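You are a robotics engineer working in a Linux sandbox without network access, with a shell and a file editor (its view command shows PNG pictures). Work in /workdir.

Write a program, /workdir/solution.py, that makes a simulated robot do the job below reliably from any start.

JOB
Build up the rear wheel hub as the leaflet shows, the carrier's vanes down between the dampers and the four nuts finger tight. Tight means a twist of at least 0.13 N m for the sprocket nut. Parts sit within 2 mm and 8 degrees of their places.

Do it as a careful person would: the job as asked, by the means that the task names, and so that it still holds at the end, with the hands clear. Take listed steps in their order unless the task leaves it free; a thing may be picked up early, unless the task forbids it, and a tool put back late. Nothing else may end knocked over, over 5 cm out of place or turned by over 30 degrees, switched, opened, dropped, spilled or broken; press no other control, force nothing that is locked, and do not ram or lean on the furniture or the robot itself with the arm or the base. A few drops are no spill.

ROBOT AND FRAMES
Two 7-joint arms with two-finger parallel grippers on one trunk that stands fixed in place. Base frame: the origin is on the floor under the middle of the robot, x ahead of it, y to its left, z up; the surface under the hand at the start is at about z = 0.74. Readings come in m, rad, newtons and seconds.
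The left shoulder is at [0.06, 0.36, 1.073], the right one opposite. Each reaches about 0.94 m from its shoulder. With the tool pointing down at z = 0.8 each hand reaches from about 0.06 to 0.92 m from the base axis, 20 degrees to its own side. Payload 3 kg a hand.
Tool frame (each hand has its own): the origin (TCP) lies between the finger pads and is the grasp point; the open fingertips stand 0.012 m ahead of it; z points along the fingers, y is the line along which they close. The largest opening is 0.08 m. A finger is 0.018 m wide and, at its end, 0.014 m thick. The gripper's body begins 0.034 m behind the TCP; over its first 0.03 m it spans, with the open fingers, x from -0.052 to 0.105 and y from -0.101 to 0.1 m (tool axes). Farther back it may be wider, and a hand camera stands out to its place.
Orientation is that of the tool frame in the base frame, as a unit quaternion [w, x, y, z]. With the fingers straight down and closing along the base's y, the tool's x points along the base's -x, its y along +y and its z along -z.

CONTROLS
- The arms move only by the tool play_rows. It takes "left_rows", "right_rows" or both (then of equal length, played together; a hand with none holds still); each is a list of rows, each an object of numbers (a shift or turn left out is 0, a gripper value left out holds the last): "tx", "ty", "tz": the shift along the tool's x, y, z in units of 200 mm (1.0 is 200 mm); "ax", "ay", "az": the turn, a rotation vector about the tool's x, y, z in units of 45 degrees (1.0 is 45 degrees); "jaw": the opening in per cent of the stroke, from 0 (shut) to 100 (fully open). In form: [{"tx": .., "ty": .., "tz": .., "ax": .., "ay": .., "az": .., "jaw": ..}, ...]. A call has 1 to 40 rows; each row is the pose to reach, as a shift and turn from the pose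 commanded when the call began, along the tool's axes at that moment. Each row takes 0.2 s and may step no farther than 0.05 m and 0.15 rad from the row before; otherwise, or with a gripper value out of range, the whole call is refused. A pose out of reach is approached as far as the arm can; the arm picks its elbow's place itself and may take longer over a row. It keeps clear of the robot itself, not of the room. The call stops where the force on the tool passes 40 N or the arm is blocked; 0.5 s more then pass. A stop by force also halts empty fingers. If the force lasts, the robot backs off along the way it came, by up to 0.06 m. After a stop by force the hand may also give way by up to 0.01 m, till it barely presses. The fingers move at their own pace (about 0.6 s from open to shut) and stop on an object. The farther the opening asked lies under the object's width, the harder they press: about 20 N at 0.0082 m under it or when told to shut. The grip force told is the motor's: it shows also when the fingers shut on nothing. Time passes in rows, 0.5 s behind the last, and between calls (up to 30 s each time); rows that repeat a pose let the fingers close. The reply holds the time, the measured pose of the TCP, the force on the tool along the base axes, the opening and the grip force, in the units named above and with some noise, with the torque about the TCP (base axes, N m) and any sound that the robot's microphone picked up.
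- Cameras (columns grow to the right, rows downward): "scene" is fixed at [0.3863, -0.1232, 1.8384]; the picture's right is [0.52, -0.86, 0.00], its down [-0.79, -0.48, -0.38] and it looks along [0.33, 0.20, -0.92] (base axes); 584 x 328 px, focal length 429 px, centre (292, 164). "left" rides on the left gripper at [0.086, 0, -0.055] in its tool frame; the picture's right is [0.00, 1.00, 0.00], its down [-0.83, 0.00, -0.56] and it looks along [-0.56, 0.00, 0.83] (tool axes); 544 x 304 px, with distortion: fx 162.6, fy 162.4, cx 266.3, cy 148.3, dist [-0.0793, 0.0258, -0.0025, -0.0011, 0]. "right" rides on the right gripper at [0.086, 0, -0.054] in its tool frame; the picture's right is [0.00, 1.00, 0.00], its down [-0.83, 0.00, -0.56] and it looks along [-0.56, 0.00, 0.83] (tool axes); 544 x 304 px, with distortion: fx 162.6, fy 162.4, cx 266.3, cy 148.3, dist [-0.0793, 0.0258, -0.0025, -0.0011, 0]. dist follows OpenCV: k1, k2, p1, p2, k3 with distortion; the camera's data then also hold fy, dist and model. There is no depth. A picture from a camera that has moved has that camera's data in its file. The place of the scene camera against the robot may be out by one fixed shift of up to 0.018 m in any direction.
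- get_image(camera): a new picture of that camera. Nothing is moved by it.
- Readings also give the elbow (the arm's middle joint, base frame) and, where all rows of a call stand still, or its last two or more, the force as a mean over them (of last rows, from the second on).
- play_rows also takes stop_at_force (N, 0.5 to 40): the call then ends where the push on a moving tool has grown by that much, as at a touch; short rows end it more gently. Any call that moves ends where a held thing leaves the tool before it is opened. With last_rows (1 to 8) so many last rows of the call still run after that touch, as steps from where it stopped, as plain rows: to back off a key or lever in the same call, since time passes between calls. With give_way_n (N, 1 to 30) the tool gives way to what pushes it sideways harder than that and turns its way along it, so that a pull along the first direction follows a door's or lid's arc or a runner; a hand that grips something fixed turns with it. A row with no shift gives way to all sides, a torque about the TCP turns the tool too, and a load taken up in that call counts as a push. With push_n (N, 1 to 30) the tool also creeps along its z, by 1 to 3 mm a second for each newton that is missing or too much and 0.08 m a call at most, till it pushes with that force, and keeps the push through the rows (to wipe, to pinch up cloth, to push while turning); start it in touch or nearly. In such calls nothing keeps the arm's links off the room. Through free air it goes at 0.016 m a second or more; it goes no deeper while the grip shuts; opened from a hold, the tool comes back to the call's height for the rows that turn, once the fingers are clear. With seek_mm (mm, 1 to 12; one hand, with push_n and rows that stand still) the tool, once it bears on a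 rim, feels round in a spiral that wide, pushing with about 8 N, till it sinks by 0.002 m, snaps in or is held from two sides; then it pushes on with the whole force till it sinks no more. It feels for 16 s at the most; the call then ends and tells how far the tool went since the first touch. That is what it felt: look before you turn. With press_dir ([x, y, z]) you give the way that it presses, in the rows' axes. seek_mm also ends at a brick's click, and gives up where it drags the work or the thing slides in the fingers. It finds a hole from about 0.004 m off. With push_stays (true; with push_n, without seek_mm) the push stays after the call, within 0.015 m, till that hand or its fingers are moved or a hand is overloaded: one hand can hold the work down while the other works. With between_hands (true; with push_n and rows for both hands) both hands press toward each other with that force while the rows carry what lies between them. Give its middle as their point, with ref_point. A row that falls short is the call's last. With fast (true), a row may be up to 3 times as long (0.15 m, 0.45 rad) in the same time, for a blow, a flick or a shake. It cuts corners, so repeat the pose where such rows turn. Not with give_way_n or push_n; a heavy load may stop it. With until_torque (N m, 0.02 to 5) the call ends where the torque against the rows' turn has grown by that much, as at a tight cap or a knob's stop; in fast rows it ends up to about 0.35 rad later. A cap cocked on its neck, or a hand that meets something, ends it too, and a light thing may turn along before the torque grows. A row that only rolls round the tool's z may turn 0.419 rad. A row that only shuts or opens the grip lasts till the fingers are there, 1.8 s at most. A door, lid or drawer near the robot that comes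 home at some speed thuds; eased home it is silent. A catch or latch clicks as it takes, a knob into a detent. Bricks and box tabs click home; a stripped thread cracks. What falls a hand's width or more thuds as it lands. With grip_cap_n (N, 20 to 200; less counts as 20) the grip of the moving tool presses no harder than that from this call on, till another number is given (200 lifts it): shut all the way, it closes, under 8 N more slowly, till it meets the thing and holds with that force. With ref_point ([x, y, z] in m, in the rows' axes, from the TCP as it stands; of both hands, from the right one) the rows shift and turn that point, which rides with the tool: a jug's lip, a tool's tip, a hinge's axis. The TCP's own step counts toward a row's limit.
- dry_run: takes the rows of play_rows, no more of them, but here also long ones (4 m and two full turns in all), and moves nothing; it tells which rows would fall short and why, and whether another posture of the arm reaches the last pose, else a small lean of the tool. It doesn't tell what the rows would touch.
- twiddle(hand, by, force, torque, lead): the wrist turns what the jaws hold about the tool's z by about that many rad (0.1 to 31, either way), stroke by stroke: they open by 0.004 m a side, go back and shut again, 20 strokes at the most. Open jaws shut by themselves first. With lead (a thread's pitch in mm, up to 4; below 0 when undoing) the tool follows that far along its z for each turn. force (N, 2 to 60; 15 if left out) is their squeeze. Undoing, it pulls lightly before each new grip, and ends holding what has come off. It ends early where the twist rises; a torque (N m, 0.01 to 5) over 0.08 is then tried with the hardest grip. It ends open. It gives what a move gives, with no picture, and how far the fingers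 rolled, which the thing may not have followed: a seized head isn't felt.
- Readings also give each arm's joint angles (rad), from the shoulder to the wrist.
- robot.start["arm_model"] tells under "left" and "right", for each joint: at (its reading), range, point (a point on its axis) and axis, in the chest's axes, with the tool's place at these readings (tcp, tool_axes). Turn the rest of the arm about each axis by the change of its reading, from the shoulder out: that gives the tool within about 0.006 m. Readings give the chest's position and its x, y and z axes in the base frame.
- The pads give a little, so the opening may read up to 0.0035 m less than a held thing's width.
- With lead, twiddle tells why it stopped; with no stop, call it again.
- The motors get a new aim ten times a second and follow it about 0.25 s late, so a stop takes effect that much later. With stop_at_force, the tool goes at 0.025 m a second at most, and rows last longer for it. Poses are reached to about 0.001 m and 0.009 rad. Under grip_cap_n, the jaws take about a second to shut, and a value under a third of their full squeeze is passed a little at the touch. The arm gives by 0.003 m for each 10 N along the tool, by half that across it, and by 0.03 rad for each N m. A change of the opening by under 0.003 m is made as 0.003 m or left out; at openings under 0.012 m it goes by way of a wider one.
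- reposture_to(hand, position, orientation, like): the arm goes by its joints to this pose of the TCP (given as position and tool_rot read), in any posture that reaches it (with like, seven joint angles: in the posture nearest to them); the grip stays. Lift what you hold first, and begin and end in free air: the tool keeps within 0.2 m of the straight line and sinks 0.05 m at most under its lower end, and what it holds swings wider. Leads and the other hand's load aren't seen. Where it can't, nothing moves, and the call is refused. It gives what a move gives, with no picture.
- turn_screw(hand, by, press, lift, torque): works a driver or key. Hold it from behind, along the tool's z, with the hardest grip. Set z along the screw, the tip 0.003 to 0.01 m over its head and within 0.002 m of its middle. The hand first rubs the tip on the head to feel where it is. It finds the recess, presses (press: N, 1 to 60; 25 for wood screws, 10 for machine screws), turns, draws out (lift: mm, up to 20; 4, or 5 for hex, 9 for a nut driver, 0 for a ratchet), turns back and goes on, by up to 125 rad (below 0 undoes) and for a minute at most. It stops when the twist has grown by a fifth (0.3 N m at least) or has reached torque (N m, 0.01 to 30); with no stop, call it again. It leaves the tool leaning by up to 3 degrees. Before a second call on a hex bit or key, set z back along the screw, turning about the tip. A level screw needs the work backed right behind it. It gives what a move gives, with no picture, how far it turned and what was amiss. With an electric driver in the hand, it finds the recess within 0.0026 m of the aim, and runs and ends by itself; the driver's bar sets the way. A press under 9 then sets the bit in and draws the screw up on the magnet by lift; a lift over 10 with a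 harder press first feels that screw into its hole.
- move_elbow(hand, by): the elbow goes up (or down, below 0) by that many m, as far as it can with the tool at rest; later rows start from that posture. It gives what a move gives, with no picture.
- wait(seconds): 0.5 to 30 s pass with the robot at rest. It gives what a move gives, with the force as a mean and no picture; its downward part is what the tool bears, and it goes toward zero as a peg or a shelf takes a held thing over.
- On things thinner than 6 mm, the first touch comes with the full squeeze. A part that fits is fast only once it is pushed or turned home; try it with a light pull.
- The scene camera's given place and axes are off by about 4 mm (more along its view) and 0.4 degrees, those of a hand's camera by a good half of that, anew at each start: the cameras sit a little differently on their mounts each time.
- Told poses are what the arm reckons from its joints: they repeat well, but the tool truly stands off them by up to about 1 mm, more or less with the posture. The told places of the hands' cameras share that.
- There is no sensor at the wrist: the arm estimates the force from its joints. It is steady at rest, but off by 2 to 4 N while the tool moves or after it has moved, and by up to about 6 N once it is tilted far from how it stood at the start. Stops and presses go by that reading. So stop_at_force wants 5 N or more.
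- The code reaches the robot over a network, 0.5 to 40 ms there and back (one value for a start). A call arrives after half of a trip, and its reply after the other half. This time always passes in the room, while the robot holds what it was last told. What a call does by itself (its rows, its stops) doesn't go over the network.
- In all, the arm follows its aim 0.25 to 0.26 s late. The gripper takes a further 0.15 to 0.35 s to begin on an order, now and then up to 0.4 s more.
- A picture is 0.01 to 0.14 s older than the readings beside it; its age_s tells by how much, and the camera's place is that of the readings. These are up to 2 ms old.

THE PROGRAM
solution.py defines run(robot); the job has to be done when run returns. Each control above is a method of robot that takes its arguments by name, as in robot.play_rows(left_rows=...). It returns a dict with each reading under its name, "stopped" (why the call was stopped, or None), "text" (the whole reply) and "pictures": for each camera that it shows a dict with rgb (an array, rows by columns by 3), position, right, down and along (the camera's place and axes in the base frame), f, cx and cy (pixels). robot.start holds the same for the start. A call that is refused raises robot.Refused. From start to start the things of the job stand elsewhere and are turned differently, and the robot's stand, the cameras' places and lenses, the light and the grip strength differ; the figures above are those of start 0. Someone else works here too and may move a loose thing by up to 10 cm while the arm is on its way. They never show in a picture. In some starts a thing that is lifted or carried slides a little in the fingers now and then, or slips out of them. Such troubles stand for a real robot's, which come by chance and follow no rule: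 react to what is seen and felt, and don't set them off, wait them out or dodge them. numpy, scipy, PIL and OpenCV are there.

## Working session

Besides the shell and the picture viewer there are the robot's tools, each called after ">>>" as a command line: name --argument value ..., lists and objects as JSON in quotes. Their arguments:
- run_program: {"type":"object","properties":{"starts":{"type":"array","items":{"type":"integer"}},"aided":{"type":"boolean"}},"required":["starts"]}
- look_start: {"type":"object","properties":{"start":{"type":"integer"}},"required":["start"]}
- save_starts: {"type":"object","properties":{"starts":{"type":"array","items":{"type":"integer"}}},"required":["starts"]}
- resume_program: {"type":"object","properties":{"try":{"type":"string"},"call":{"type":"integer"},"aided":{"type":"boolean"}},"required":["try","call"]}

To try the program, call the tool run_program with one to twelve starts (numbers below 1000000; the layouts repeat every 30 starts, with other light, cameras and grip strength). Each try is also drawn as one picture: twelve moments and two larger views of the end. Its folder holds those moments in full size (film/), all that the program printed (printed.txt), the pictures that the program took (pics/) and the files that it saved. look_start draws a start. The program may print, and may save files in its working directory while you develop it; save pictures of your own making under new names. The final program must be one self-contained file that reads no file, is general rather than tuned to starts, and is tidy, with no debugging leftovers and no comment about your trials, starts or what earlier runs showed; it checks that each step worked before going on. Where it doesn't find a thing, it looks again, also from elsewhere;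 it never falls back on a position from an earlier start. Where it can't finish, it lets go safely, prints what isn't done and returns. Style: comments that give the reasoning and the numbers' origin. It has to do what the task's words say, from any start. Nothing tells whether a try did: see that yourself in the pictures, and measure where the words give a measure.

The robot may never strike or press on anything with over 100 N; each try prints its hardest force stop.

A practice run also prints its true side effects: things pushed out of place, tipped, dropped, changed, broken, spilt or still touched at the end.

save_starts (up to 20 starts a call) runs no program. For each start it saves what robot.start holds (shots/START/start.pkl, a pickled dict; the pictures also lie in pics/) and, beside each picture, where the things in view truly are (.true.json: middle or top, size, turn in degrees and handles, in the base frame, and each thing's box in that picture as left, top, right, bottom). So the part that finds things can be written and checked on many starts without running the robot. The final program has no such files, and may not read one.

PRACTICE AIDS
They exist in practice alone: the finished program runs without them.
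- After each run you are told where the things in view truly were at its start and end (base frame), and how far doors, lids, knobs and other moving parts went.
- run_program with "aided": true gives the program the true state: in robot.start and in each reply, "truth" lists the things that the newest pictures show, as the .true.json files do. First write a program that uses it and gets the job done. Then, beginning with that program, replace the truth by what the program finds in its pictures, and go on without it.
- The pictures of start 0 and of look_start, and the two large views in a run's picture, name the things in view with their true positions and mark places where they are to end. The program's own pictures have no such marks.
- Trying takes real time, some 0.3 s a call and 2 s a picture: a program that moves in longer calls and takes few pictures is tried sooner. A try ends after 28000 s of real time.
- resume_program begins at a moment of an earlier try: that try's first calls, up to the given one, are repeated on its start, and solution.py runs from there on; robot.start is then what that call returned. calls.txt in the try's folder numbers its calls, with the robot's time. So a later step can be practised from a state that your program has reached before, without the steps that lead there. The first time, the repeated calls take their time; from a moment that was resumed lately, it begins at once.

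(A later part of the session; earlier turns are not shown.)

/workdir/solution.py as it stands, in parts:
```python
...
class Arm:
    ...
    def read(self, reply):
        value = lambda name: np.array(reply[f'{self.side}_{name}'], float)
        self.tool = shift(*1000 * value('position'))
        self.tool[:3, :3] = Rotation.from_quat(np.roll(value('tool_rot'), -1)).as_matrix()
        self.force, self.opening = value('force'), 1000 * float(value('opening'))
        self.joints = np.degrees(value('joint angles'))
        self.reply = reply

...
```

```bash
cd /workdir && sed -n 40,89p src/10_geom.py && cat src/20_shapes.py
```

```text
def rotation_vector(pose):
    return Rotation.from_matrix(pose[:3, :3]).as_rotvec(degrees=True)


def yaw_of(pose):
    return math.degrees(math.atan2(pose[1, 0] - pose[0, 1], pose[0, 0] + pose[1, 1]))


def lean_of(pose):
    return math.degrees(math.acos(np.clip(pose[2, 2], -1, 1)))


def levelled(pose, height=None):
    """The pose without its lean, and at this height if one is given."""
    return upright((*pose[:2, 3], pose[2, 3] if height is None else height), yaw_of(pose))


def at_least(pose, height):
    return shift(z=max(0.0, height - pose[2, 3])) @ pose


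def nudged(pose, step):
    """The pose shifted by step[:3] and turned about its own origin by step[3:]."""
    out = turn(*step[3:]) @ pose
    out[:3, 3] = pose[:3, 3] + step[:3]
    return out


def difference(pose, other):
    """The step that nudges the other pose onto this one."""
    return np.r_[pose[:3, 3] - other[:3, 3], rotation_vector(pose @ inverse(other))]


def wrapped(angle, period=360.0):
    return (angle + period / 2) % period - period / 2


def heading(angle):
    return np.array([math.cos(math.radians(angle)), math.sin(math.radians(angle)), 0.0])


def apart(a, b):
    """Level distance between two poses."""
    return float(np.linalg.norm(a[:2, 3] - b[:2, 3]))


def unit(v):
    return v / (np.linalg.norm(v, axis=-1, keepdims=True) + 1e-12)


# ---------------------------------------------------------------- shapes
# An edge is sampled as rows of (point, direction, normal of the face on its left, normal of
# the face on its right); it is looked for where just one of the two faces is turned to the
# camera. A solid is a convex body, as rows (normal, offset); it hides what lies behind it.

def edge(a, b, left=UP, right=-UP, step=2.0, trim=0.12):
    a, b = np.array(a, float), np.array(b, float)
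    count = max(1, round(np.linalg.norm(b - a) / step))
    along = trim + (1 - 2 * trim) * (np.arange(count) + 0.5) / count
    rest = np.tile(np.r_[unit(b - a), left, right], (count, 1))
    return np.hstack([a + along[:, None] * (b - a), rest])


def circle(radius, count=32, centre=(0, 0), start=0.0):
    return np.array([radius * heading(start + 360 * i / count)[:2] + centre for i in range(count)])


def spun(polygon, angle):
    return np.array(polygon, float) @ turn(z=angle)[:2, :2].T


def line(polygon, z, step=2.0):
    """A closed line on a face that looks up, seen from every side."""
    corners = [np.r_[p, z] for p in polygon]
    return np.vstack([edge(a, b, step=step) for a, b in zip(corners, corners[1:] + corners[:1])])


def ring(radius, z, centre=(0, 0), sense=1):
    """A circle; with sense 1 the part lies inside it, with -1 outside."""
    count = int(np.clip(radius * 3, 20, 150))
    inscribed = radius / math.cos(math.pi / count)
    return line(circle(inscribed, count, centre)[::sense], z, step=99)


def body(*levels, step=2.0):
    """Outline edges and solid of a body through (polygon, z) levels, from the bottom up."""
    corners = np.array([[np.r_[p, z] for p in polygon] for polygon, z in levels])
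    ahead = np.roll(corners, -1, axis=1)
    walls = unit(np.cross((ahead - corners)[:-1], corners[1:] - corners[:-1]))
    count = corners.shape[1]
    faces = np.concatenate([[np.tile(-UP, (count, 1))], walls, [np.tile(UP, (count, 1))]])
    edges = []
    for k in range(len(levels)):
        for i in range(count):
            edges.append(edge(corners[k, i], ahead[k, i], faces[k + 1, i], faces[k, i], step))
            if k:
                edges.append(edge(corners[k - 1, i], corners[k, i], faces[k, i - 1], faces[k, i], step))
    offsets = (walls * corners[:-1]).sum(-1, keepdims=True)
    solid = np.vstack([np.concatenate([walls, offsets], -1).reshape(-1, 4),
                       np.r_[UP, levels[-1][1]], np.r_[-UP, -levels[0][1]]])
    return np.vstack(edges), solid


def block(polygon, bottom, top):
    return body((polygon, bottom), (polygon, top), step=99)[1]


def box(x0, x1, y0, y1):
    return [(x0, y0), (x1, y0), (x1, y1), (x0, y1)]


def carry_edges(pose, edges):
    out = (edges.reshape(-1, 4, 3) @ pose[:3, :3].T).reshape(-1, 12)
    out[:, :3] += pose[:3, 3]
    return out


def carry_solid(pose, solid):
    normals = solid[:, :3] @ pose[:3, :3].T
    return np.column_stack([normals, solid[:, 3] + normals @ pose[:3, 3]])


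def fourfold(edges):
    return np.vstack([carry_edges(turn(z=90 * k), np.vstack(edges)) for k in range(4)])


@dataclass(eq=False)
class Mark:
    """What gives a part away from afar: circles of these radii (negative: the part lies outside
    the circle), blurred by so much, at this level under its top, and in this tone."""
    sure: float             # the share of its edges that has to be found there; most look-alikes stay under it
    radii: tuple
    blur: float
    level: float = 0.0
    tone: tuple = None


@dataclass(eq=False)
class Shape:
    """What a part looks like. Its origin lies on its axis, in its top face."""
    name: str
    edges: np.ndarray
    solids: list
    radius: float
    tops: tuple             # its top over the table: as it is laid out, or lying on a tray or on the table
    mark: Mark
    sure: float             # the share of its edges that has to be found from near by
    tone: tuple = None      # the mix of colours in which it outshines all around it; None for bare metal
    period: float = 0       # the turn after which it looks the same; 0 if it is round
    hue: object = None      # a test of the colours of its middle, of its top and of what lies around it
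    posts: tuple = None     # upright cylinders (x, y, radius, top) that enclose it, where one of its radius won't do

    @property
    def large(self):
        """Whether it covers the hub's face."""
        return self.radius > 60

    @property
    def depth(self):
        return self.tops[-1]

    @property
    def steepest(self):
        """How far it may come to lean; a flat part doesn't stay on its edge."""
        return 45 if self.depth < self.radius / 2 else 90

    def middle(self, pose):
        return carry(pose, (0, 0, -self.depth / 2))

    def foot(self, pose):
        """The point under its middle, as low as the part reaches."""
        lean = math.radians(lean_of(pose))
        return self.middle(pose) - UP * (self.depth / 2 * abs(math.cos(lean)) + self.radius * math.sin(lean))

    def overlaps(self, pose, solids):
        """Whether much of it would lie inside these solids, as told by a ring between its bore and its rim."""
        core = carry(pose, np.c_[circle(0.65 * self.radius), np.full(32, -min(self.depth / 2, 6))])
        return sum((core @ solid[:, :3].T < solid[:, 3] - 2).all(1).mean() for solid in solids) > 0.15

    def solids_at(self, pose):
        return [carry_solid(pose, solid) for solid in self.solids]

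    def posts_at(self, pose):
        return [np.insert(carry(pose, (x, y, top)), 2, radius) for x, y, radius, top in self.posts or [(0, 0, self.radius, 0)]]


DARK, GOLD, RED, BLUE = (-0.33, -0.34, -0.33), (0.6, 0.3, -0.9), (0.8, -0.8, 0), (-0.7, 0, 0.7)

# The measures below were taken from hand-camera pictures of the parts from many sides.
HUB_HEIGHT = 67.0   # its top face over the table
AXLE_TOP = 61.0     # over the hub's top face


def hub_shape(inner=29.7, outer=58.4, rib=2.3, rim=66.5, flange=74.6, ledge=15.0, low=9.0, floor=14.6, bore=17.5, seat=6.9):
    """Eight pockets between two octagons, parted by four tall ribs (along x and y) and four low ones.

    The square foot lies along the tall ribs, and tells them from the low ones at a glance.
    """
    cos, sin = math.cos(math.pi / 8), math.sin(math.pi / 8)
    quarter = []
    for side in (1, -1):
        for z in (0, -floor):
            ends = [((wall - rib * sin) / cos, side * rib, z) for wall in (inner, outer)]
            quarter.append(edge(*ends))
            for wall, end in zip((inner, outer), ends):
                quarter.append(edge(end, wall / cos * heading(45 * side) + z * UP))
        for z in (-low, -floor):
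            quarter.append(carry_edges(turn(z=45), edge((34, side * rib, z), (58, side * rib, z))))
    foot, plate = body((box(-80, 80, -80, 80), -HUB_HEIGHT), (box(-80, 80, -80, 80), 10 - HUB_HEIGHT), step=2.5)
    edges = [fourfold(quarter), ring(bore, 0), ring(bore, -seat), ring(rim, 0), ring(flange, -ledge), foot]
    solids = [block(circle(flange), -23, -max(ledge, floor)), block(circle(9, 12), -15, AXLE_TOP), plate]
    for k in range(8):
        outside = [r * heading(a)[:2] for r, a in ((outer / cos, 0), (rim, 0), (rim, 22.5), (rim, 45), (outer / cos, 45))]
        inside = [r * heading(a)[:2] for r, a in ((bore, 0), (inner / cos, 0), (inner / cos, 45), (bore, 45))]
        solids += [block(spun(outside, 45 * k), -15, 0), block(spun(inside, 45 * k), -15, 0),
                   block(spun(box(30, 64, -rib, rib), 45 * k), -15, -low * (k % 2))]
    return Shape('hub', np.vstack(edges), solids, flange, (HUB_HEIGHT,), Mark(0.42, (rim, bore), 1.5), 0.42, period=90,
                 posts=((0, 0, 8, AXLE_TOP), (0, 0, rim, 0), (0, 0, flange, -ledge)))


def damper_shape(length=27.6, narrow=16.0, wide=39.1, wall=22.4, bevel=2.3, inset=1.7):
    """A wedge with its wide side toward +x, chamfered at the top and a little at the foot."""
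    def wedge(less):
        x, near, far = length / 2 - less, narrow / 2 - 0.67 * less, wide / 2 - 1.5 * less
        return [(-x, -near), (x, -far), (x, far), (-x, near)]
    edges, solid = body((wedge(0), -wall), (wedge(0), -bevel), (wedge(inset), 0))
    return Shape('damper', edges, [solid], 22.0, (28, 24), Mark(0.75, (21,), 5, 12, DARK), 0.6, DARK, 360,
                 lambda middle, top, around: middle.sum() < 0.5 * around.sum())


def nut_shape(flats=16.9, height=10.9, bore=5.05):
    """17 mm across the flats, which face +y and -y."""
    hexagon = circle(flats / 2 / math.cos(math.pi / 6), 6)
    edges, solid = body((hexagon, -height), (hexagon, 0))
    return Shape('nut', np.vstack([edges, ring(bore, 0)]), [solid], 9.8, (14.8, 11), Mark(0.6, (10,), 2, 5, DARK), 0.6,
                 period=60, hue=lambda middle, top, around: middle.sum() < 0.35 * around.sum())


def washer_shape(radius=10.7, bore=5.45):
    return Shape('washer', np.vstack([ring(radius, 0), ring(bore, 0)]), [block(circle(11), -2.5, 0)], 11.0, (14.6, 6.4, 2.5),
                 Mark(0.42, (radius, bore), 0.8), 0.55, hue=lambda middle, top, around: 0.45 < middle.sum() / around.sum() < 1.3)


def bearing_shape(outer=14.8, inner=9.95):
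    """The races mirror what is around them; only the red seal has dependable edges."""
    edges = np.vstack([ring(outer, 0), ring(inner, 0, sense=-1)])
    return Shape('bearing', edges, [block(circle(17.5), -14, 0)], 17.5, (18, 14), Mark(0.55, (outer, -inner), 1, 0, RED), 0.55, RED)


def collar_shape(radius=12.7, height=14.0, bore=7.6, bevel=0.8):
    wall, end = circle(radius), circle(radius - bevel)
    edges, solid = body((end, -height), (wall, bevel - height), (wall, -bevel), (end, 0), step=2.6)
    return Shape('collar', np.vstack([edges, ring(bore, 0, sense=-1)]), [solid], 13.0, (18, 14), Mark(0.6, (radius,), 2, 5, BLUE), 0.45,
                 hue=lambda middle, top, around: top[2] > 1.5 * top[0] + 10)


def carrier_shape(disc=66.1, boss=20.0, rise=19.1, bore=7.9, stud=4.8, reach=54.15, tall=20.7):
    """Its origin lies in the top of the disc; the studs stand along x and y, the vanes between."""
    edges = [ring(disc, 0), ring(boss, 0), ring(boss, rise), ring(bore, rise)]
    solids = [block(circle(disc, 60), -8, 0)]
    posts = [(boss, rise, (0, 0))] + [(stud, tall, reach * heading(90 * k)[:2]) for k in range(4)]
    for radius, height, centre in posts:
        outline, solid = body((circle(radius, 24, centre), 0), (circle(radius, 24, centre), height))
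        edges.append(outline[abs(outline[:, 5]) > 0.5])
        solids.append(solid)
    edges += [ring(stud, tall, centre) for _, _, centre in posts[1:]]
    return Shape('carrier', np.vstack(edges), solids, 67.0, (28, 24), Mark(0.5, (disc,), 1.5), 0.45, period=90,
                 posts=((0, 0, disc, 0), *((*centre, radius, height) for radius, height, centre in posts)))


def sprocket_shape(spoke=13.65, inner=31.1, outer=65.7, hole=5.05, reach=54.1, bore=20.4):
    """Four spokes along x and y, each with a stud hole, and four windows between them.

    The walls of these openings are gold too, so only those rims count that hide their wall.
    """
    def rim(corners):
        corners = [np.r_[p, 0] for p in corners]
        return np.vstack([edge(a, b, UP, np.cross(unit(b - a), UP)) for a, b in zip(corners, corners[1:] + corners[:1])])
    near, far = (math.degrees(math.asin(spoke / r)) for r in (inner, outer))
    window = [inner * heading(a)[:2] for a in np.linspace(near, 90 - near, 7)]
    window += [outer * heading(a)[:2] for a in np.linspace(90 - far, far, 30)]
    edges = [fourfold([rim(window), rim(circle(hole, 20, (reach, 0))[::-1])]), rim(circle(bore, 60)[::-1])]
    solids = [block(outline, -6, 0) for outline in (circle(inner), box(-70, 70, -spoke, spoke), box(-spoke, spoke, -70, 70))]
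    return Shape('sprocket', np.vstack(edges), solids, 84.5, (30, 10, 6), Mark(0.5, (-bore, 80), 2.5, 0, GOLD), 0.4, GOLD, 90)


HUB, DAMPER, NUT, WASHER = hub_shape(), damper_shape(), nut_shape(), washer_shape()
BEARING, COLLAR, CARRIER, SPROCKET = bearing_shape(), collar_shape(), carrier_shape(), sprocket_shape()
```

```bash
cd /workdir && cat src/30_vision.py; cat exp/dev.py | head -70; cat exp/capped.py
```

```text
# ---------------------------------------------------------------- pictures

BENCH = 550, 960    # from the table's front edge to the foot of the leaflet, which shows the parts too
HAND_ROWS = 18      # the last rows of a hand camera's picture show the hand's own body
EDGE_FULL = 12.0    # grey levels per pixel from which an edge counts in full
EDGE_FAINT = 3.0    # ... and under which it is taken for grain


class View:
    """One picture of a hand camera, with the camera's pose and the solids that the hand puts in the way."""

    def __init__(self, picture, pose, blinds):
        self.pose, self.blinds = pose, blinds
        self.lens = picture['f'], picture['fy'], picture['cx'], picture['cy']
        self.distortion = picture['dist']
        self.image = cv2.GaussianBlur(picture['rgb'].astype(np.float32), (0, 0), 0.5)
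        self.accounted = np.zeros(self.image.shape[:2], np.uint8)

    def seen_from(self, frame):
        """The same picture, with everything told in another frame."""
        view = copy.copy(self)
        view.pose, view.blinds = inverse(frame) @ self.pose, [carry_solid(inverse(frame), solid) for solid in self.blinds]
        return view

    def without(self, things):
        """The same picture, in which the edges of these things (shape, pose) are accounted for."""
        view, solids = copy.copy(self), [solid for shape, pose in things for solid in shape.solids_at(pose)]
        view.accounted = self.accounted.copy()
        for shape, pose in things:
            points, inward = self.edges_of(shape, pose, solids)
            ends = self.project(points)[:, None] + inward[:, None, ::-1] * [(2.5, -2.5), (-2.5, 2.5)]
            cv2.polylines(view.accounted, list(np.int32(np.rint(ends))), False, 1, 3)
        return view

    def project(self, points):
        local = (points - self.pose[:3, 3]) @ self.pose[:3, :3]
        depth = np.maximum(local[..., 2], 1e-3)
        x, y = local[..., 0] / depth, local[..., 1] / depth
        k1, k2, p1, p2, k3 = self.distortion
        r2 = np.minimum(x * x + y * y, 6)   # the polynomial folds back beyond the picture's corners
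        gain = 1 + r2 * (k1 + r2 * (k2 + r2 * k3))
        fx, fy, cx, cy = self.lens
        return np.stack([cx + fx * (x * gain + 2 * p1 * x * y + p2 * (r2 + 2 * x * x)),
                         cy + fy * (y * gain + p1 * (r2 + 2 * y * y) + 2 * p2 * x * y)], -1)

    def shows(self, pixels):
        height, width = self.image.shape[:2]
        return ((pixels > 3) & (pixels < (width - 4, height - HAND_ROWS))).all(-1)

    def novel(self, pixels):
        """Which of a 2-d array of pixels may tell of something new."""
        return self.shows(pixels) & (cv2.remap(self.accounted, np.float32(pixels), None, cv2.INTER_NEAREST) == 0)

    def sample(self, pixels, tone=None):
        """Colours (or the one tone) at a 2-d array of pixels."""
        pixels = np.clip(pixels, -9, 9999).astype(np.float32)
        colours = cv2.remap(self.image, pixels[..., 0], pixels[..., 1], cv2.INTER_CUBIC, borderMode=cv2.BORDER_REPLICATE)
        return colours if tone is None else colours @ np.float32(tone)[:, None]

    def hidden(self, points, solids):
        """Which points have a solid between them and the camera. Solids are shrunk so as not to hide their own edges."""
        out = np.zeros(len(points), bool)
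        sight = self.pose[:3, 3] - points
        for solid in [*solids, *self.blinds]:
            rate = sight @ solid[:, :3].T
            at = (solid[:, 3] - 0.4 - points @ solid[:, :3].T) / np.where(rate == 0, 1e-9, rate)
            out |= np.where(rate < 0, at, 0).max(1).clip(0) < np.where(rate >= 0, at, 1).min(1).clip(max=1)
        return out

    def edges_of(self, shape, pose, others=()):
        """Points of the shape's visible edges, and there the picture's direction into the part."""
        edges = carry_edges(pose, shape.edges)
        sight = self.pose[:3, 3] - edges[:, :3]
        left, right = (sight * edges[:, 6:9]).sum(1), (sight * edges[:, 9:]).sum(1)
        keep = (left * right <= 0) & self.shows(self.project(edges[:, :3]))
        keep[keep] = ~self.hidden(edges[keep, :3], [*shape.solids_at(pose), *others])
        points = edges[keep, :3]
        along = unit(self.project(points + 0.1 * edges[keep, 3:6]) - self.project(points))
        return points, np.sign(left[keep, None]) * along[:, ::-1] * (1, -1)

    def slope(self, profiles, tone):
        """Edge strength along profiles of colours that were sampled half a pixel apart."""
        rise = profiles[:, 2:] - profiles[:, :-2]
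        return np.linalg.norm(rise, axis=-1) / math.sqrt(3) if tone is None else rise[..., 0]

    def nearest_edges(self, points, inward, tone, reach):
        """For each point, how many pixels inward the picture has an edge, how strong it is, and whether it runs the right way."""
        steps = np.arange(-int(2 * reach) - 2, int(2 * reach) + 3) / 2
        pixels = self.project(points)[:, None] + steps[:, None] * inward[:, None]
        along = 0.7 * inward[:, None, ::-1] * (1, -1)
        profiles = np.stack([self.sample(pixels + k * along, tone) for k in (-1, 0, 1)])
        slope = self.slope(profiles.mean(0), tone)
        before, here, after, steps = slope[:, :-2], slope[:, 1:-1], slope[:, 2:], steps[2:-2]
        merit = ((here >= before) & (here > after)) * np.sqrt(here.clip(0)) * np.exp(-0.8 * (steps / reach) ** 2)
        best = np.arange(len(points)), merit.argmax(1)
        bend = np.minimum(before[best] - 2 * here[best] + after[best], -1e-6)
        between = np.clip(0.25 * (before[best] - after[best]) / bend, -0.25, 0.25)
        lengthwise = np.sqrt((((profiles[2] - profiles[0])[:, 2:-2][best] / 1.4) ** 2).mean(-1))
        return steps[best[1]] + between, here[best] * (merit[best] > 0), lengthwise < 0.45 * here[best]


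def edge_equations(view, shape, pose, others, reach):
    """Weighted equations 'motion of the points x gradient = offset found' for one view of a shape."""
    points, inward = view.edges_of(shape, pose, others)
    if not len(points):
        return points, points, np.zeros(0), np.zeros(0, bool)
    offset, strength, straight = view.nearest_edges(points, inward, shape.tone, reach)
    pixels = view.project(points)
    gradient = np.stack([((view.project(points + 0.1 * axis) - pixels) * inward).sum(1) * 10 for axis in np.eye(3)], 1)
    clear = strength > EDGE_FAINT
    weight = np.sqrt(clear * np.minimum(strength / EDGE_FULL, 1) / (1 + (offset / (0.25 + 0.2 * reach)) ** 2))
    weight /= 0.7       # pixels; neighbouring points err together, so each counts for less than its own scatter
    return points, gradient * weight[:, None], offset * weight, clear & straight & (abs(offset) < 0.7)


def motion_rows(points, gradient, about):
    return np.hstack([gradient, np.radians(np.cross(points - about, gradient))])


def refine(shape, pose, views, slack, others=(), reaches=(3, 2.5, 2, 2, 1.5, 1.5, 1.2, 1.2)):
    """Fits the shape's edges to the pictures. Returns the pose and the share of its edges that were found.

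    slack: how far it may plausibly lie from the given pose (x, y, z, and about x, y, z).
    """
    expected, stiffness = pose, np.diag(1 / np.array(slack, float) ** 2)
    for reach in reaches:
        normal, pull, found = stiffness.copy(), stiffness @ difference(expected, pose), []
        for view in views:
            points, gradient, offset, hits = edge_equations(view, shape, pose, others, reach)
            rows = motion_rows(points, gradient, pose[:3, 3])
            normal += rows.T @ rows
            pull += rows.T @ offset
            found.append(hits)
        pose = nudged(pose, np.linalg.solve(normal, pull))
    found = np.concatenate(found)
    return pose, found.sum() / max(len(found), 20)


def search(shape, poses, views, span, others=()):
    """The best of these poses, each also shifted in the level by up to span."""
    distance = min(np.linalg.norm(view.pose[:3, 3] - poses[0][:3, 3]) for view in views)
    pitch = max(1.3 * distance / views[0].lens[0], span / 25)      # a little over a pixel
    steps = np.arange(-int(span / pitch), int(span / pitch) + 1) * pitch
    shifts = np.array([(x, y, 0) for x in steps for y in steps])
    best, best_score = poses[0], -1.0
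    for pose in poses:
        score, count = np.zeros(len(shifts)), 0
        for view in views:
            points, inward = view.edges_of(shape, pose, others)
            every = 1 + len(points) // 200
            points, inward = points[::every], inward[::every]
            if len(points):
                pixels = view.project(points + shifts[:, None])
                sides = [view.sample(pixels + k * inward, shape.tone).reshape(pixels[..., 0].size, -1) for k in (-0.7, 0, 0.7)]
                slope = view.slope(np.stack(sides, 1), shape.tone).reshape(pixels.shape[:2])
                score += np.tanh(slope / (2 * EDGE_FULL)).sum(1)
                count += len(points)
        score /= max(count, 20)
        if score.max() > best_score:
            best, best_score = shift(*shifts[score.argmax()]) @ pose, score.max()
    return best


def turned(shape, pose, steps=None):
    """The pose, turned by so many steps either way (or all round); a step moves the part's rim by a few pixels."""
    step = min(15.0, 200 / shape.radius)
    angles = np.arange(0, shape.period, step) - shape.period / 2 if steps is None else step * np.arange(-steps, steps + 1)
    return [pose @ turn(z=angle) for angle in angles] if shape.period else [pose]


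def match(shape, poses, views, span, slack, others=()):
    """The best fit of a part that lies about like one of these poses, and the share of its edges that were found."""
    return refine(shape, search(shape, poses, views, span, others), views, slack, others)


def identify(shape, *how):
    """That fit, or None if the pictures don't show such a part."""
    pose, share = match(shape, *how)
    return pose if share >= shape.sure else None


def mark_scores(mark, view, grid, others=()):
    """How well the picture shows the mark at each point of a level grid.

    The picture is laid flat on the grid, where the mark is the same circles everywhere.
    """
    pixels, pitch = view.project(grid), math.dist(grid[0, 0], grid[0, 1])
    shown = view.novel(pixels) & ~view.hidden(grid.reshape(-1, 3), others).reshape(grid.shape[:2])
    along_x, along_y = np.gradient(view.sample(pixels, mark.tone), axis=(0, 1))
    slope = along_x + 1j * along_y
    # Steep slopes all count alike. On metal a slope is squared, which drops its sign.
    power = 2 if mark.tone is None else 1
    field = shown * (slope ** power).mean(-1) / ((abs(slope) ** power).mean(-1) + 16)
    half = int((max(map(abs, mark.radii)) + 3 * mark.blur) / pitch)
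    steps = np.arange(-half, half + 1) * pitch
    at = steps[:, None] + 1j * steps
    kernel = sum(np.exp(-0.5 * ((abs(at) - abs(r)) / mark.blur) ** 2) * (-np.sign(r) * np.exp(1j * np.angle(at))) ** power / abs(r)
                 for r in mark.radii)
    kernel /= abs(kernel).sum()
    return sum(cv2.filter2D(np.float32(part(field)), -1, np.float32(part(kernel)), borderType=cv2.BORDER_CONSTANT)
               for part in (np.real, np.imag))


def peaks(grid, scores, window, least):
    """The points over the bench at which the scores peak, the highest first."""
    best = (scores == maximum_filter(scores, window)) & (scores > least) & (grid[..., 0] > BENCH[0] - 30) & (grid[..., 0] < BENCH[1])
    return grid[best][np.argsort(-scores[best])]


def sightings(shape, view, top, pitch=1.25):
    """Places where the picture may show the part standing with its top at this height."""
    xs, ys = np.arange(BENCH[0] - 70, BENCH[1] + 70, pitch), view.pose[1, 3] + np.arange(-330, 330, pitch)
    grid = np.stack(np.meshgrid(xs, ys, top - shape.mark.level, indexing='ij'), -1)[:, :, 0]
    return peaks(grid, mark_scores(shape.mark, view, grid), 13, 0.07) + shape.mark.level * UP


def has_hue(shape, pose, view):
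    rings = [np.c_[circle(radius), np.zeros(32)] for radius in (2.0, 0.8 * shape.radius, 2 * shape.radius)]
    return shape.hue is None or shape.hue(*np.median(view.sample(view.project(carry(pose, rings))), axis=1).clip(1))


def find(shape, view, top, count, allowed, yaw=0.0, others=()):
    """Up to count such parts in the picture, at the places that are allowed, as (pose, share of edges found)."""
    found = []
    for position in [p for p in sightings(shape, view, top) if allowed(p)][:2 * count + 3]:
        if len(found) < count and all(math.dist(position[:2], pose[:2, 3]) > shape.radius for pose, _ in found):
            span = 3 + min(shape.radius, 24) / 4
            pose, share = match(shape, turned(shape, upright(position, yaw)), [view], span, (5, 5, 2, 0.3, 0.3, 10), others)
            if share >= shape.mark.sure and has_hue(shape, pose, view):
                found.append((levelled(pose), share))
    return found


def leads(shape, views, around, heights, others):
    """Places about this one where the pictures agree that such a part may have its middle, however it lies."""
    blur = max(shape.mark.blur, shape.radius / 8)
    steps = np.arange(-100 - shape.radius, 100 + shape.radius, min(blur, 3))
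    grid = np.stack(np.meshgrid(around[0] + steps, around[1] + steps, np.arange(*heights, 3.0), indexing='ij'), -1)
    mark = replace(shape.mark, blur=blur)
    scores = [sum(mark_scores(mark, view, layer, others) for view in views) / len(views) for layer in np.moveaxis(grid, 2, 0)]
    return peaks(grid, np.stack(scores, -1), 7, 0.02)


def attitudes(shape):
    """Turns, 30 degrees apart or less, into all the ways in which a part may lie. Small parts look the same upside down."""
    return [turn(z=toward) @ turn(y=lean) @ turn(z=spin) for lean in np.linspace(0, shape.steepest, 4)
            for toward in np.linspace(0, 360, 1 + round(11 * math.sin(math.radians(lean * 90 / shape.steepest))), endpoint=False)
            for spin in np.arange(0, shape.period or 1, 15 if shape.large else 30)]


def roughly(shape, pose, views):
    """How much the part would stand out along its outline, shifted to where it does so most; and that pose."""
    steps = np.linspace(-1, 1, 5) * min(shape.radius / 2, 11)
    shifts = np.stack(np.meshgrid(steps, steps, steps), -1).reshape(-1, 3)
    score, count = np.zeros(len(shifts)), 0
    for view in views:
        points, inward = view.edges_of(shape, pose)
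        every = 1 + len(points) // 40
        if len(points):
            moves = view.project(pose[:3, 3] + shifts) - view.project(pose[:3, 3])
            pixels, across = view.project(points[::every]) + moves[:, None], inward[::every] * min(shape.radius / 6, 5)
            rise = view.sample(pixels + across, shape.tone) - view.sample(pixels - across, shape.tone)
            slope = abs(rise).mean(-1) if shape.tone is None else rise[..., 0]
            score += (np.tanh(slope / (2 * EDGE_FULL)) * view.novel(pixels)).sum(1)
            count += len(across)
    return score.max() / max(count, 40), shift(*shifts[score.argmax()]) @ pose


def match_tumbled(shape, middle, views, others, guesses=()):
    """The best fit of a part that lies anyhow with its middle about there, and the share of its edges that were found."""
    def in_sight(pose):
        """A few edges match anywhere, so a pose counts for less if much of it would be hidden."""
        whole = len(views) * max(len(view.edges_of(shape, pose)[0]) for view in views)
        return min(1.0, sum(len(view.edges_of(shape, pose, others)[0]) for view in views) / (0.8 * whole + 1))

    starts = [roughly(shape, shift(*middle) @ attitude @ shift(z=shape.depth / 2), views) for attitude in attitudes(shape)]
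    poses = [pose for _, pose in sorted(starts, key=lambda start: -start[0]) if not shape.overlaps(pose, others)]
    slack, reaches = (8, 8, 8, 30, 30, 30), (7, 6, 5, 4, 3, 2.5, 2, 1.5, 1.2, 1.2)
    fits = [refine(shape, pose, views, slack, others, reaches) for pose in poses[:10]]
    fits += [refine(shape, pose, views, slack, others) for pose in guesses]
    fits = [(pose if lean_of(pose) < 90 else pose @ shift(z=-shape.depth) @ turn(x=180), share) for pose, share in fits]
    fits = [(pose, share * in_sight(pose)) for pose, share in fits
            if lean_of(pose) < shape.steepest + 15 and not shape.overlaps(pose, others)]
    return max(fits, key=lambda fit: fit[1], default=(starts[0][1], 0.0))


# ======== development helpers
import pickle, os, sys, time, traceback
LOG, FITS, TR = [], [], open('trace.txt', 'w')
COUNT = [0]
def tr(*a): print(*a, file=TR, flush=True)
_print = print
def print(*a, **k):
    _print(*a, **k)
    if 'file' not in k: _print('>>>', *a, file=TR, flush=True)
_look, _play, _refine, _run = Arm.look, Arm.play, refine, run
def fmt(T): return '%s yaw %.2f lean %s' % (np.round(T[:3, 3], 2), yaw_of(T), np.round(np.degrees(T[:2, 2]), 2))
def look(self, tag=''):
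    v = _look(self)
    tag = tag or sys._getframe(1).f_code.co_name
    LOG.append(dict(tag=tag, side=self.side, pose=v.pose.copy(), tool=v.tool.copy(), blinds=v.blinds, lens=v.lens, dist=v.distortion, image=v.image.round().clip(0, 255).astype(np.uint8), opening=self.opening, truth=LAST.get('truth')))
    v.index = len(LOG) - 1
    tr(' look', v.index, tag, 'call', COUNT[0])
    return v
def play(self, poses, jaw=None, **o):
    s = _play(self, poses, jaw, **o)
    r = self.reply
    extra = [l for l in r['text'].split('\n') if not l.startswith(('left', 'right', 'chest', 'clock', 'stopped in', 'truth'))]
    tr('  %s c%d t%.1f n%d' % (self.side[0], COUNT[0], r['clock'], len(poses)), np.round(self.tool[:3, 3], 1), 'y%.1f' % tool_yaw(self.tool), 'err', np.round(self.tool[:3, 3] - poses[-1][:3, 3], 1), 'F', self.force, 'op %.1f/%.0f' % (self.opening, r[self.side + '_grasp_force']), o or '', (s or '')[:110], extra or '')
    return s
def refine(shape, pose, views, slack, others=(), *a, **k):
    T, q = _refine(shape, pose, views, slack, others, *a, **k)
    f = sys._getframe(1); names = []
    while f and len(names) < 4: names.append(f.f_code.co_name); f = f.f_back
    idx = [getattr(v, 'index', -1) for v in views]
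    FITS.append(dict(shape=shape.name, pose=T, q=q, views=idx, poses=[v.pose.copy() for v in views], who=names))
    if ('find' not in names or q >= shape.mark.sure) and 'match_tumbled' not in names: tr('   fit#%d' % (len(FITS) - 1), shape.name, [n for n in names if n not in ('match', 'identify')][0], idx, fmt(T), 'q %.2f' % q)
    return T, q
Arm.look, Arm.play = look, play
SHAPES = {s.name: s for s in (HUB, *HANDLING)}
def keep(name, obj): pickle.dump(obj, open(name + '.pkl', 'wb'))
def fetch(run, name): return pickle.load(open('/workdir/runs/%s/%s.pkl' % (run, name), 'rb'))
STATES = {}
def snapshot(job):
    STATES[COUNT[0]] = dict(hub=job.hub, fitted=[(s.name, p) for s, p in job.fitted], loose=[(p.shape.name, p.pose, p.share, p.misses, p.blocked) for p in job.loose], hints={s.name: h for s, h in job.hints.items()},
        vacant2=[(s.name, p) for s, p in job.vacant], decoys=[(s.name, p) for s, p in job.decoys], trays=[job.trays[DAMPER], job.trays[COLLAR]], arm=job.arm.side, arms=[(inverse(a.told_mount) @ a.mount, a.table, a.parked) for a in job.arms])
def restore(job, run, call):
    s = fetch(run, 'states')[call]; COUNT[0] += call
    job.hub = s['hub']; job.fitted = [(SHAPES[n], p) for n, p in s['fitted']]; job.loose = [Part(SHAPES[n], *r) for n, *r in s['loose']]; job.hints = {SHAPES[n]: h for n, h in s['hints'].items()}
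    trays = s.get('trays', [(740, job.hub[1, 3] + 280), (740, job.hub[1, 3] - 280)]); job.trays = {k: trays[k not in (DAMPER, WASHER, NUT)] for k in HANDLING}
    job.arm = job.arms[s['arm'] == 'right']; job.vacant = [(SHAPES[n], p) for n, p in s['vacant2']] if 'vacant2' in s else [(DAMPER, p @ shift(z=24)) for p in s['vacant']]; job.decoys = [(SHAPES[n], p) for n, p in s.get('decoys', [])]; job.loose = [p for p in job.loose if p.share]
    for a, (m, t, p) in zip(job.arms, s['arms']): a.mount, a.table, a.parked = a.told_mount @ m, t, p
def wrap(name, before=None):
    f = getattr(Job, name)
    def g(self, *a, **k):
        if before: before(self, *a)
        r = f(self, *a, **k)
        if name in ('lower', 'feel'): tr('   %s -> %.2f' % (name, r if name == 'lower' else r - a[0][2]))
        return r
    setattr(Job, name, g)
def on_fit(job, shape, seat):
    snapshot(job); tr('== fit', shape.name, np.round(seat[:3, 3]), 'call', COUNT[0], 'real %.0f' % (time.time() - T0), 'loose', ' '.join('%s%d' % (n[:3], sum(p.shape.name == n and p.share > 0 for p in job.loose)) for n in SHAPES))
wrap('fit', on_fit); wrap('lower'); wrap('feel')
_tumbled = match_tumbled
def match_tumbled(shape, middle, views, others, *g):
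    T, q = _tumbled(shape, middle, views, others, *g)
    FITS.append(dict(shape=shape.name, pose=T, q=q, views=[v.index for v in views], poses=[v.pose.copy() for v in views], who=['tumbled']))
    tr('   fit#%d' % (len(FITS) - 1), shape.name, 'tumbled', views[0].index, np.round(middle), '->', np.round(shape.middle(T), 1), 'lean %.0f q %.2f' % (lean_of(T), q))
    return T, q
_plan = Job.plan
def plan(self, part, grasps, goal):
    p = _plan(self, part, grasps, goal)
    if self.stray and p.cost < math.inf:
        t = part.pose @ p.grasp; tr('   rough plan cost %.1f' % p.cost, p.arm.side, np.round(t[:3, 3]), 'yaw %.0f lean %.0f width %.1f wide %.0f' % (tool_yaw(t), lean_of(t @ DOWN), p.width, p.wide))


_locate = Job.locate
def locate(self, *a):
    if LAST.get('clock', 0) > 2800: raise Stuck('time limit of the experiment')
    return _locate(self, *a)
Job.locate = locate
```

```bash
cd /workdir && python - <<'EOF'
p='src/10_geom.py'
s=open(p).read()
doc='''"""Builds up the rear wheel hub in the leaflet's order: bearing, dampers, carrier, sprocket, washers, nuts, collar.

The hub is first drawn within reach, and serves to calibrate both hand cameras. Parts are found by fitting their edges to
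the hand cameras' pictures. Each is looked at before and after it is taken, lowered under a force guard, and checked in
its seat. A part that has been moved or has slipped is sought again, stood upright on a tray if need be, and taken anew.
"""
'''
assert s.startswith('import copy')
open(p,'w').write(doc+s)
EOF
./build.sh && head -12 solution.py && grep -n "open(\|pickle\|truth\|os\.\|sys\." solution.py; rm -rf src_054; cp -r src src_054; md5sum solution.py
```

```text
1710 solution.py
"""Builds up the rear wheel hub in the leaflet's order: bearing, dampers, carrier, sprocket, washers, nuts, collar.

The hub is first drawn within reach, and serves to calibrate both hand cameras. Parts are found by fitting their edges to
the hand cameras' pictures. Each is looked at before and after it is taken, lowered under a force guard, and checked in
its seat. A part that has been moved or has slipped is sought again, stood upright on a tray if need be, and taken anew.
"""
import copy
import math
from dataclasses import dataclass, replace

import cv2
import numpy as np
1a386d913e68d6a41835260a9c687e59  solution.py
```

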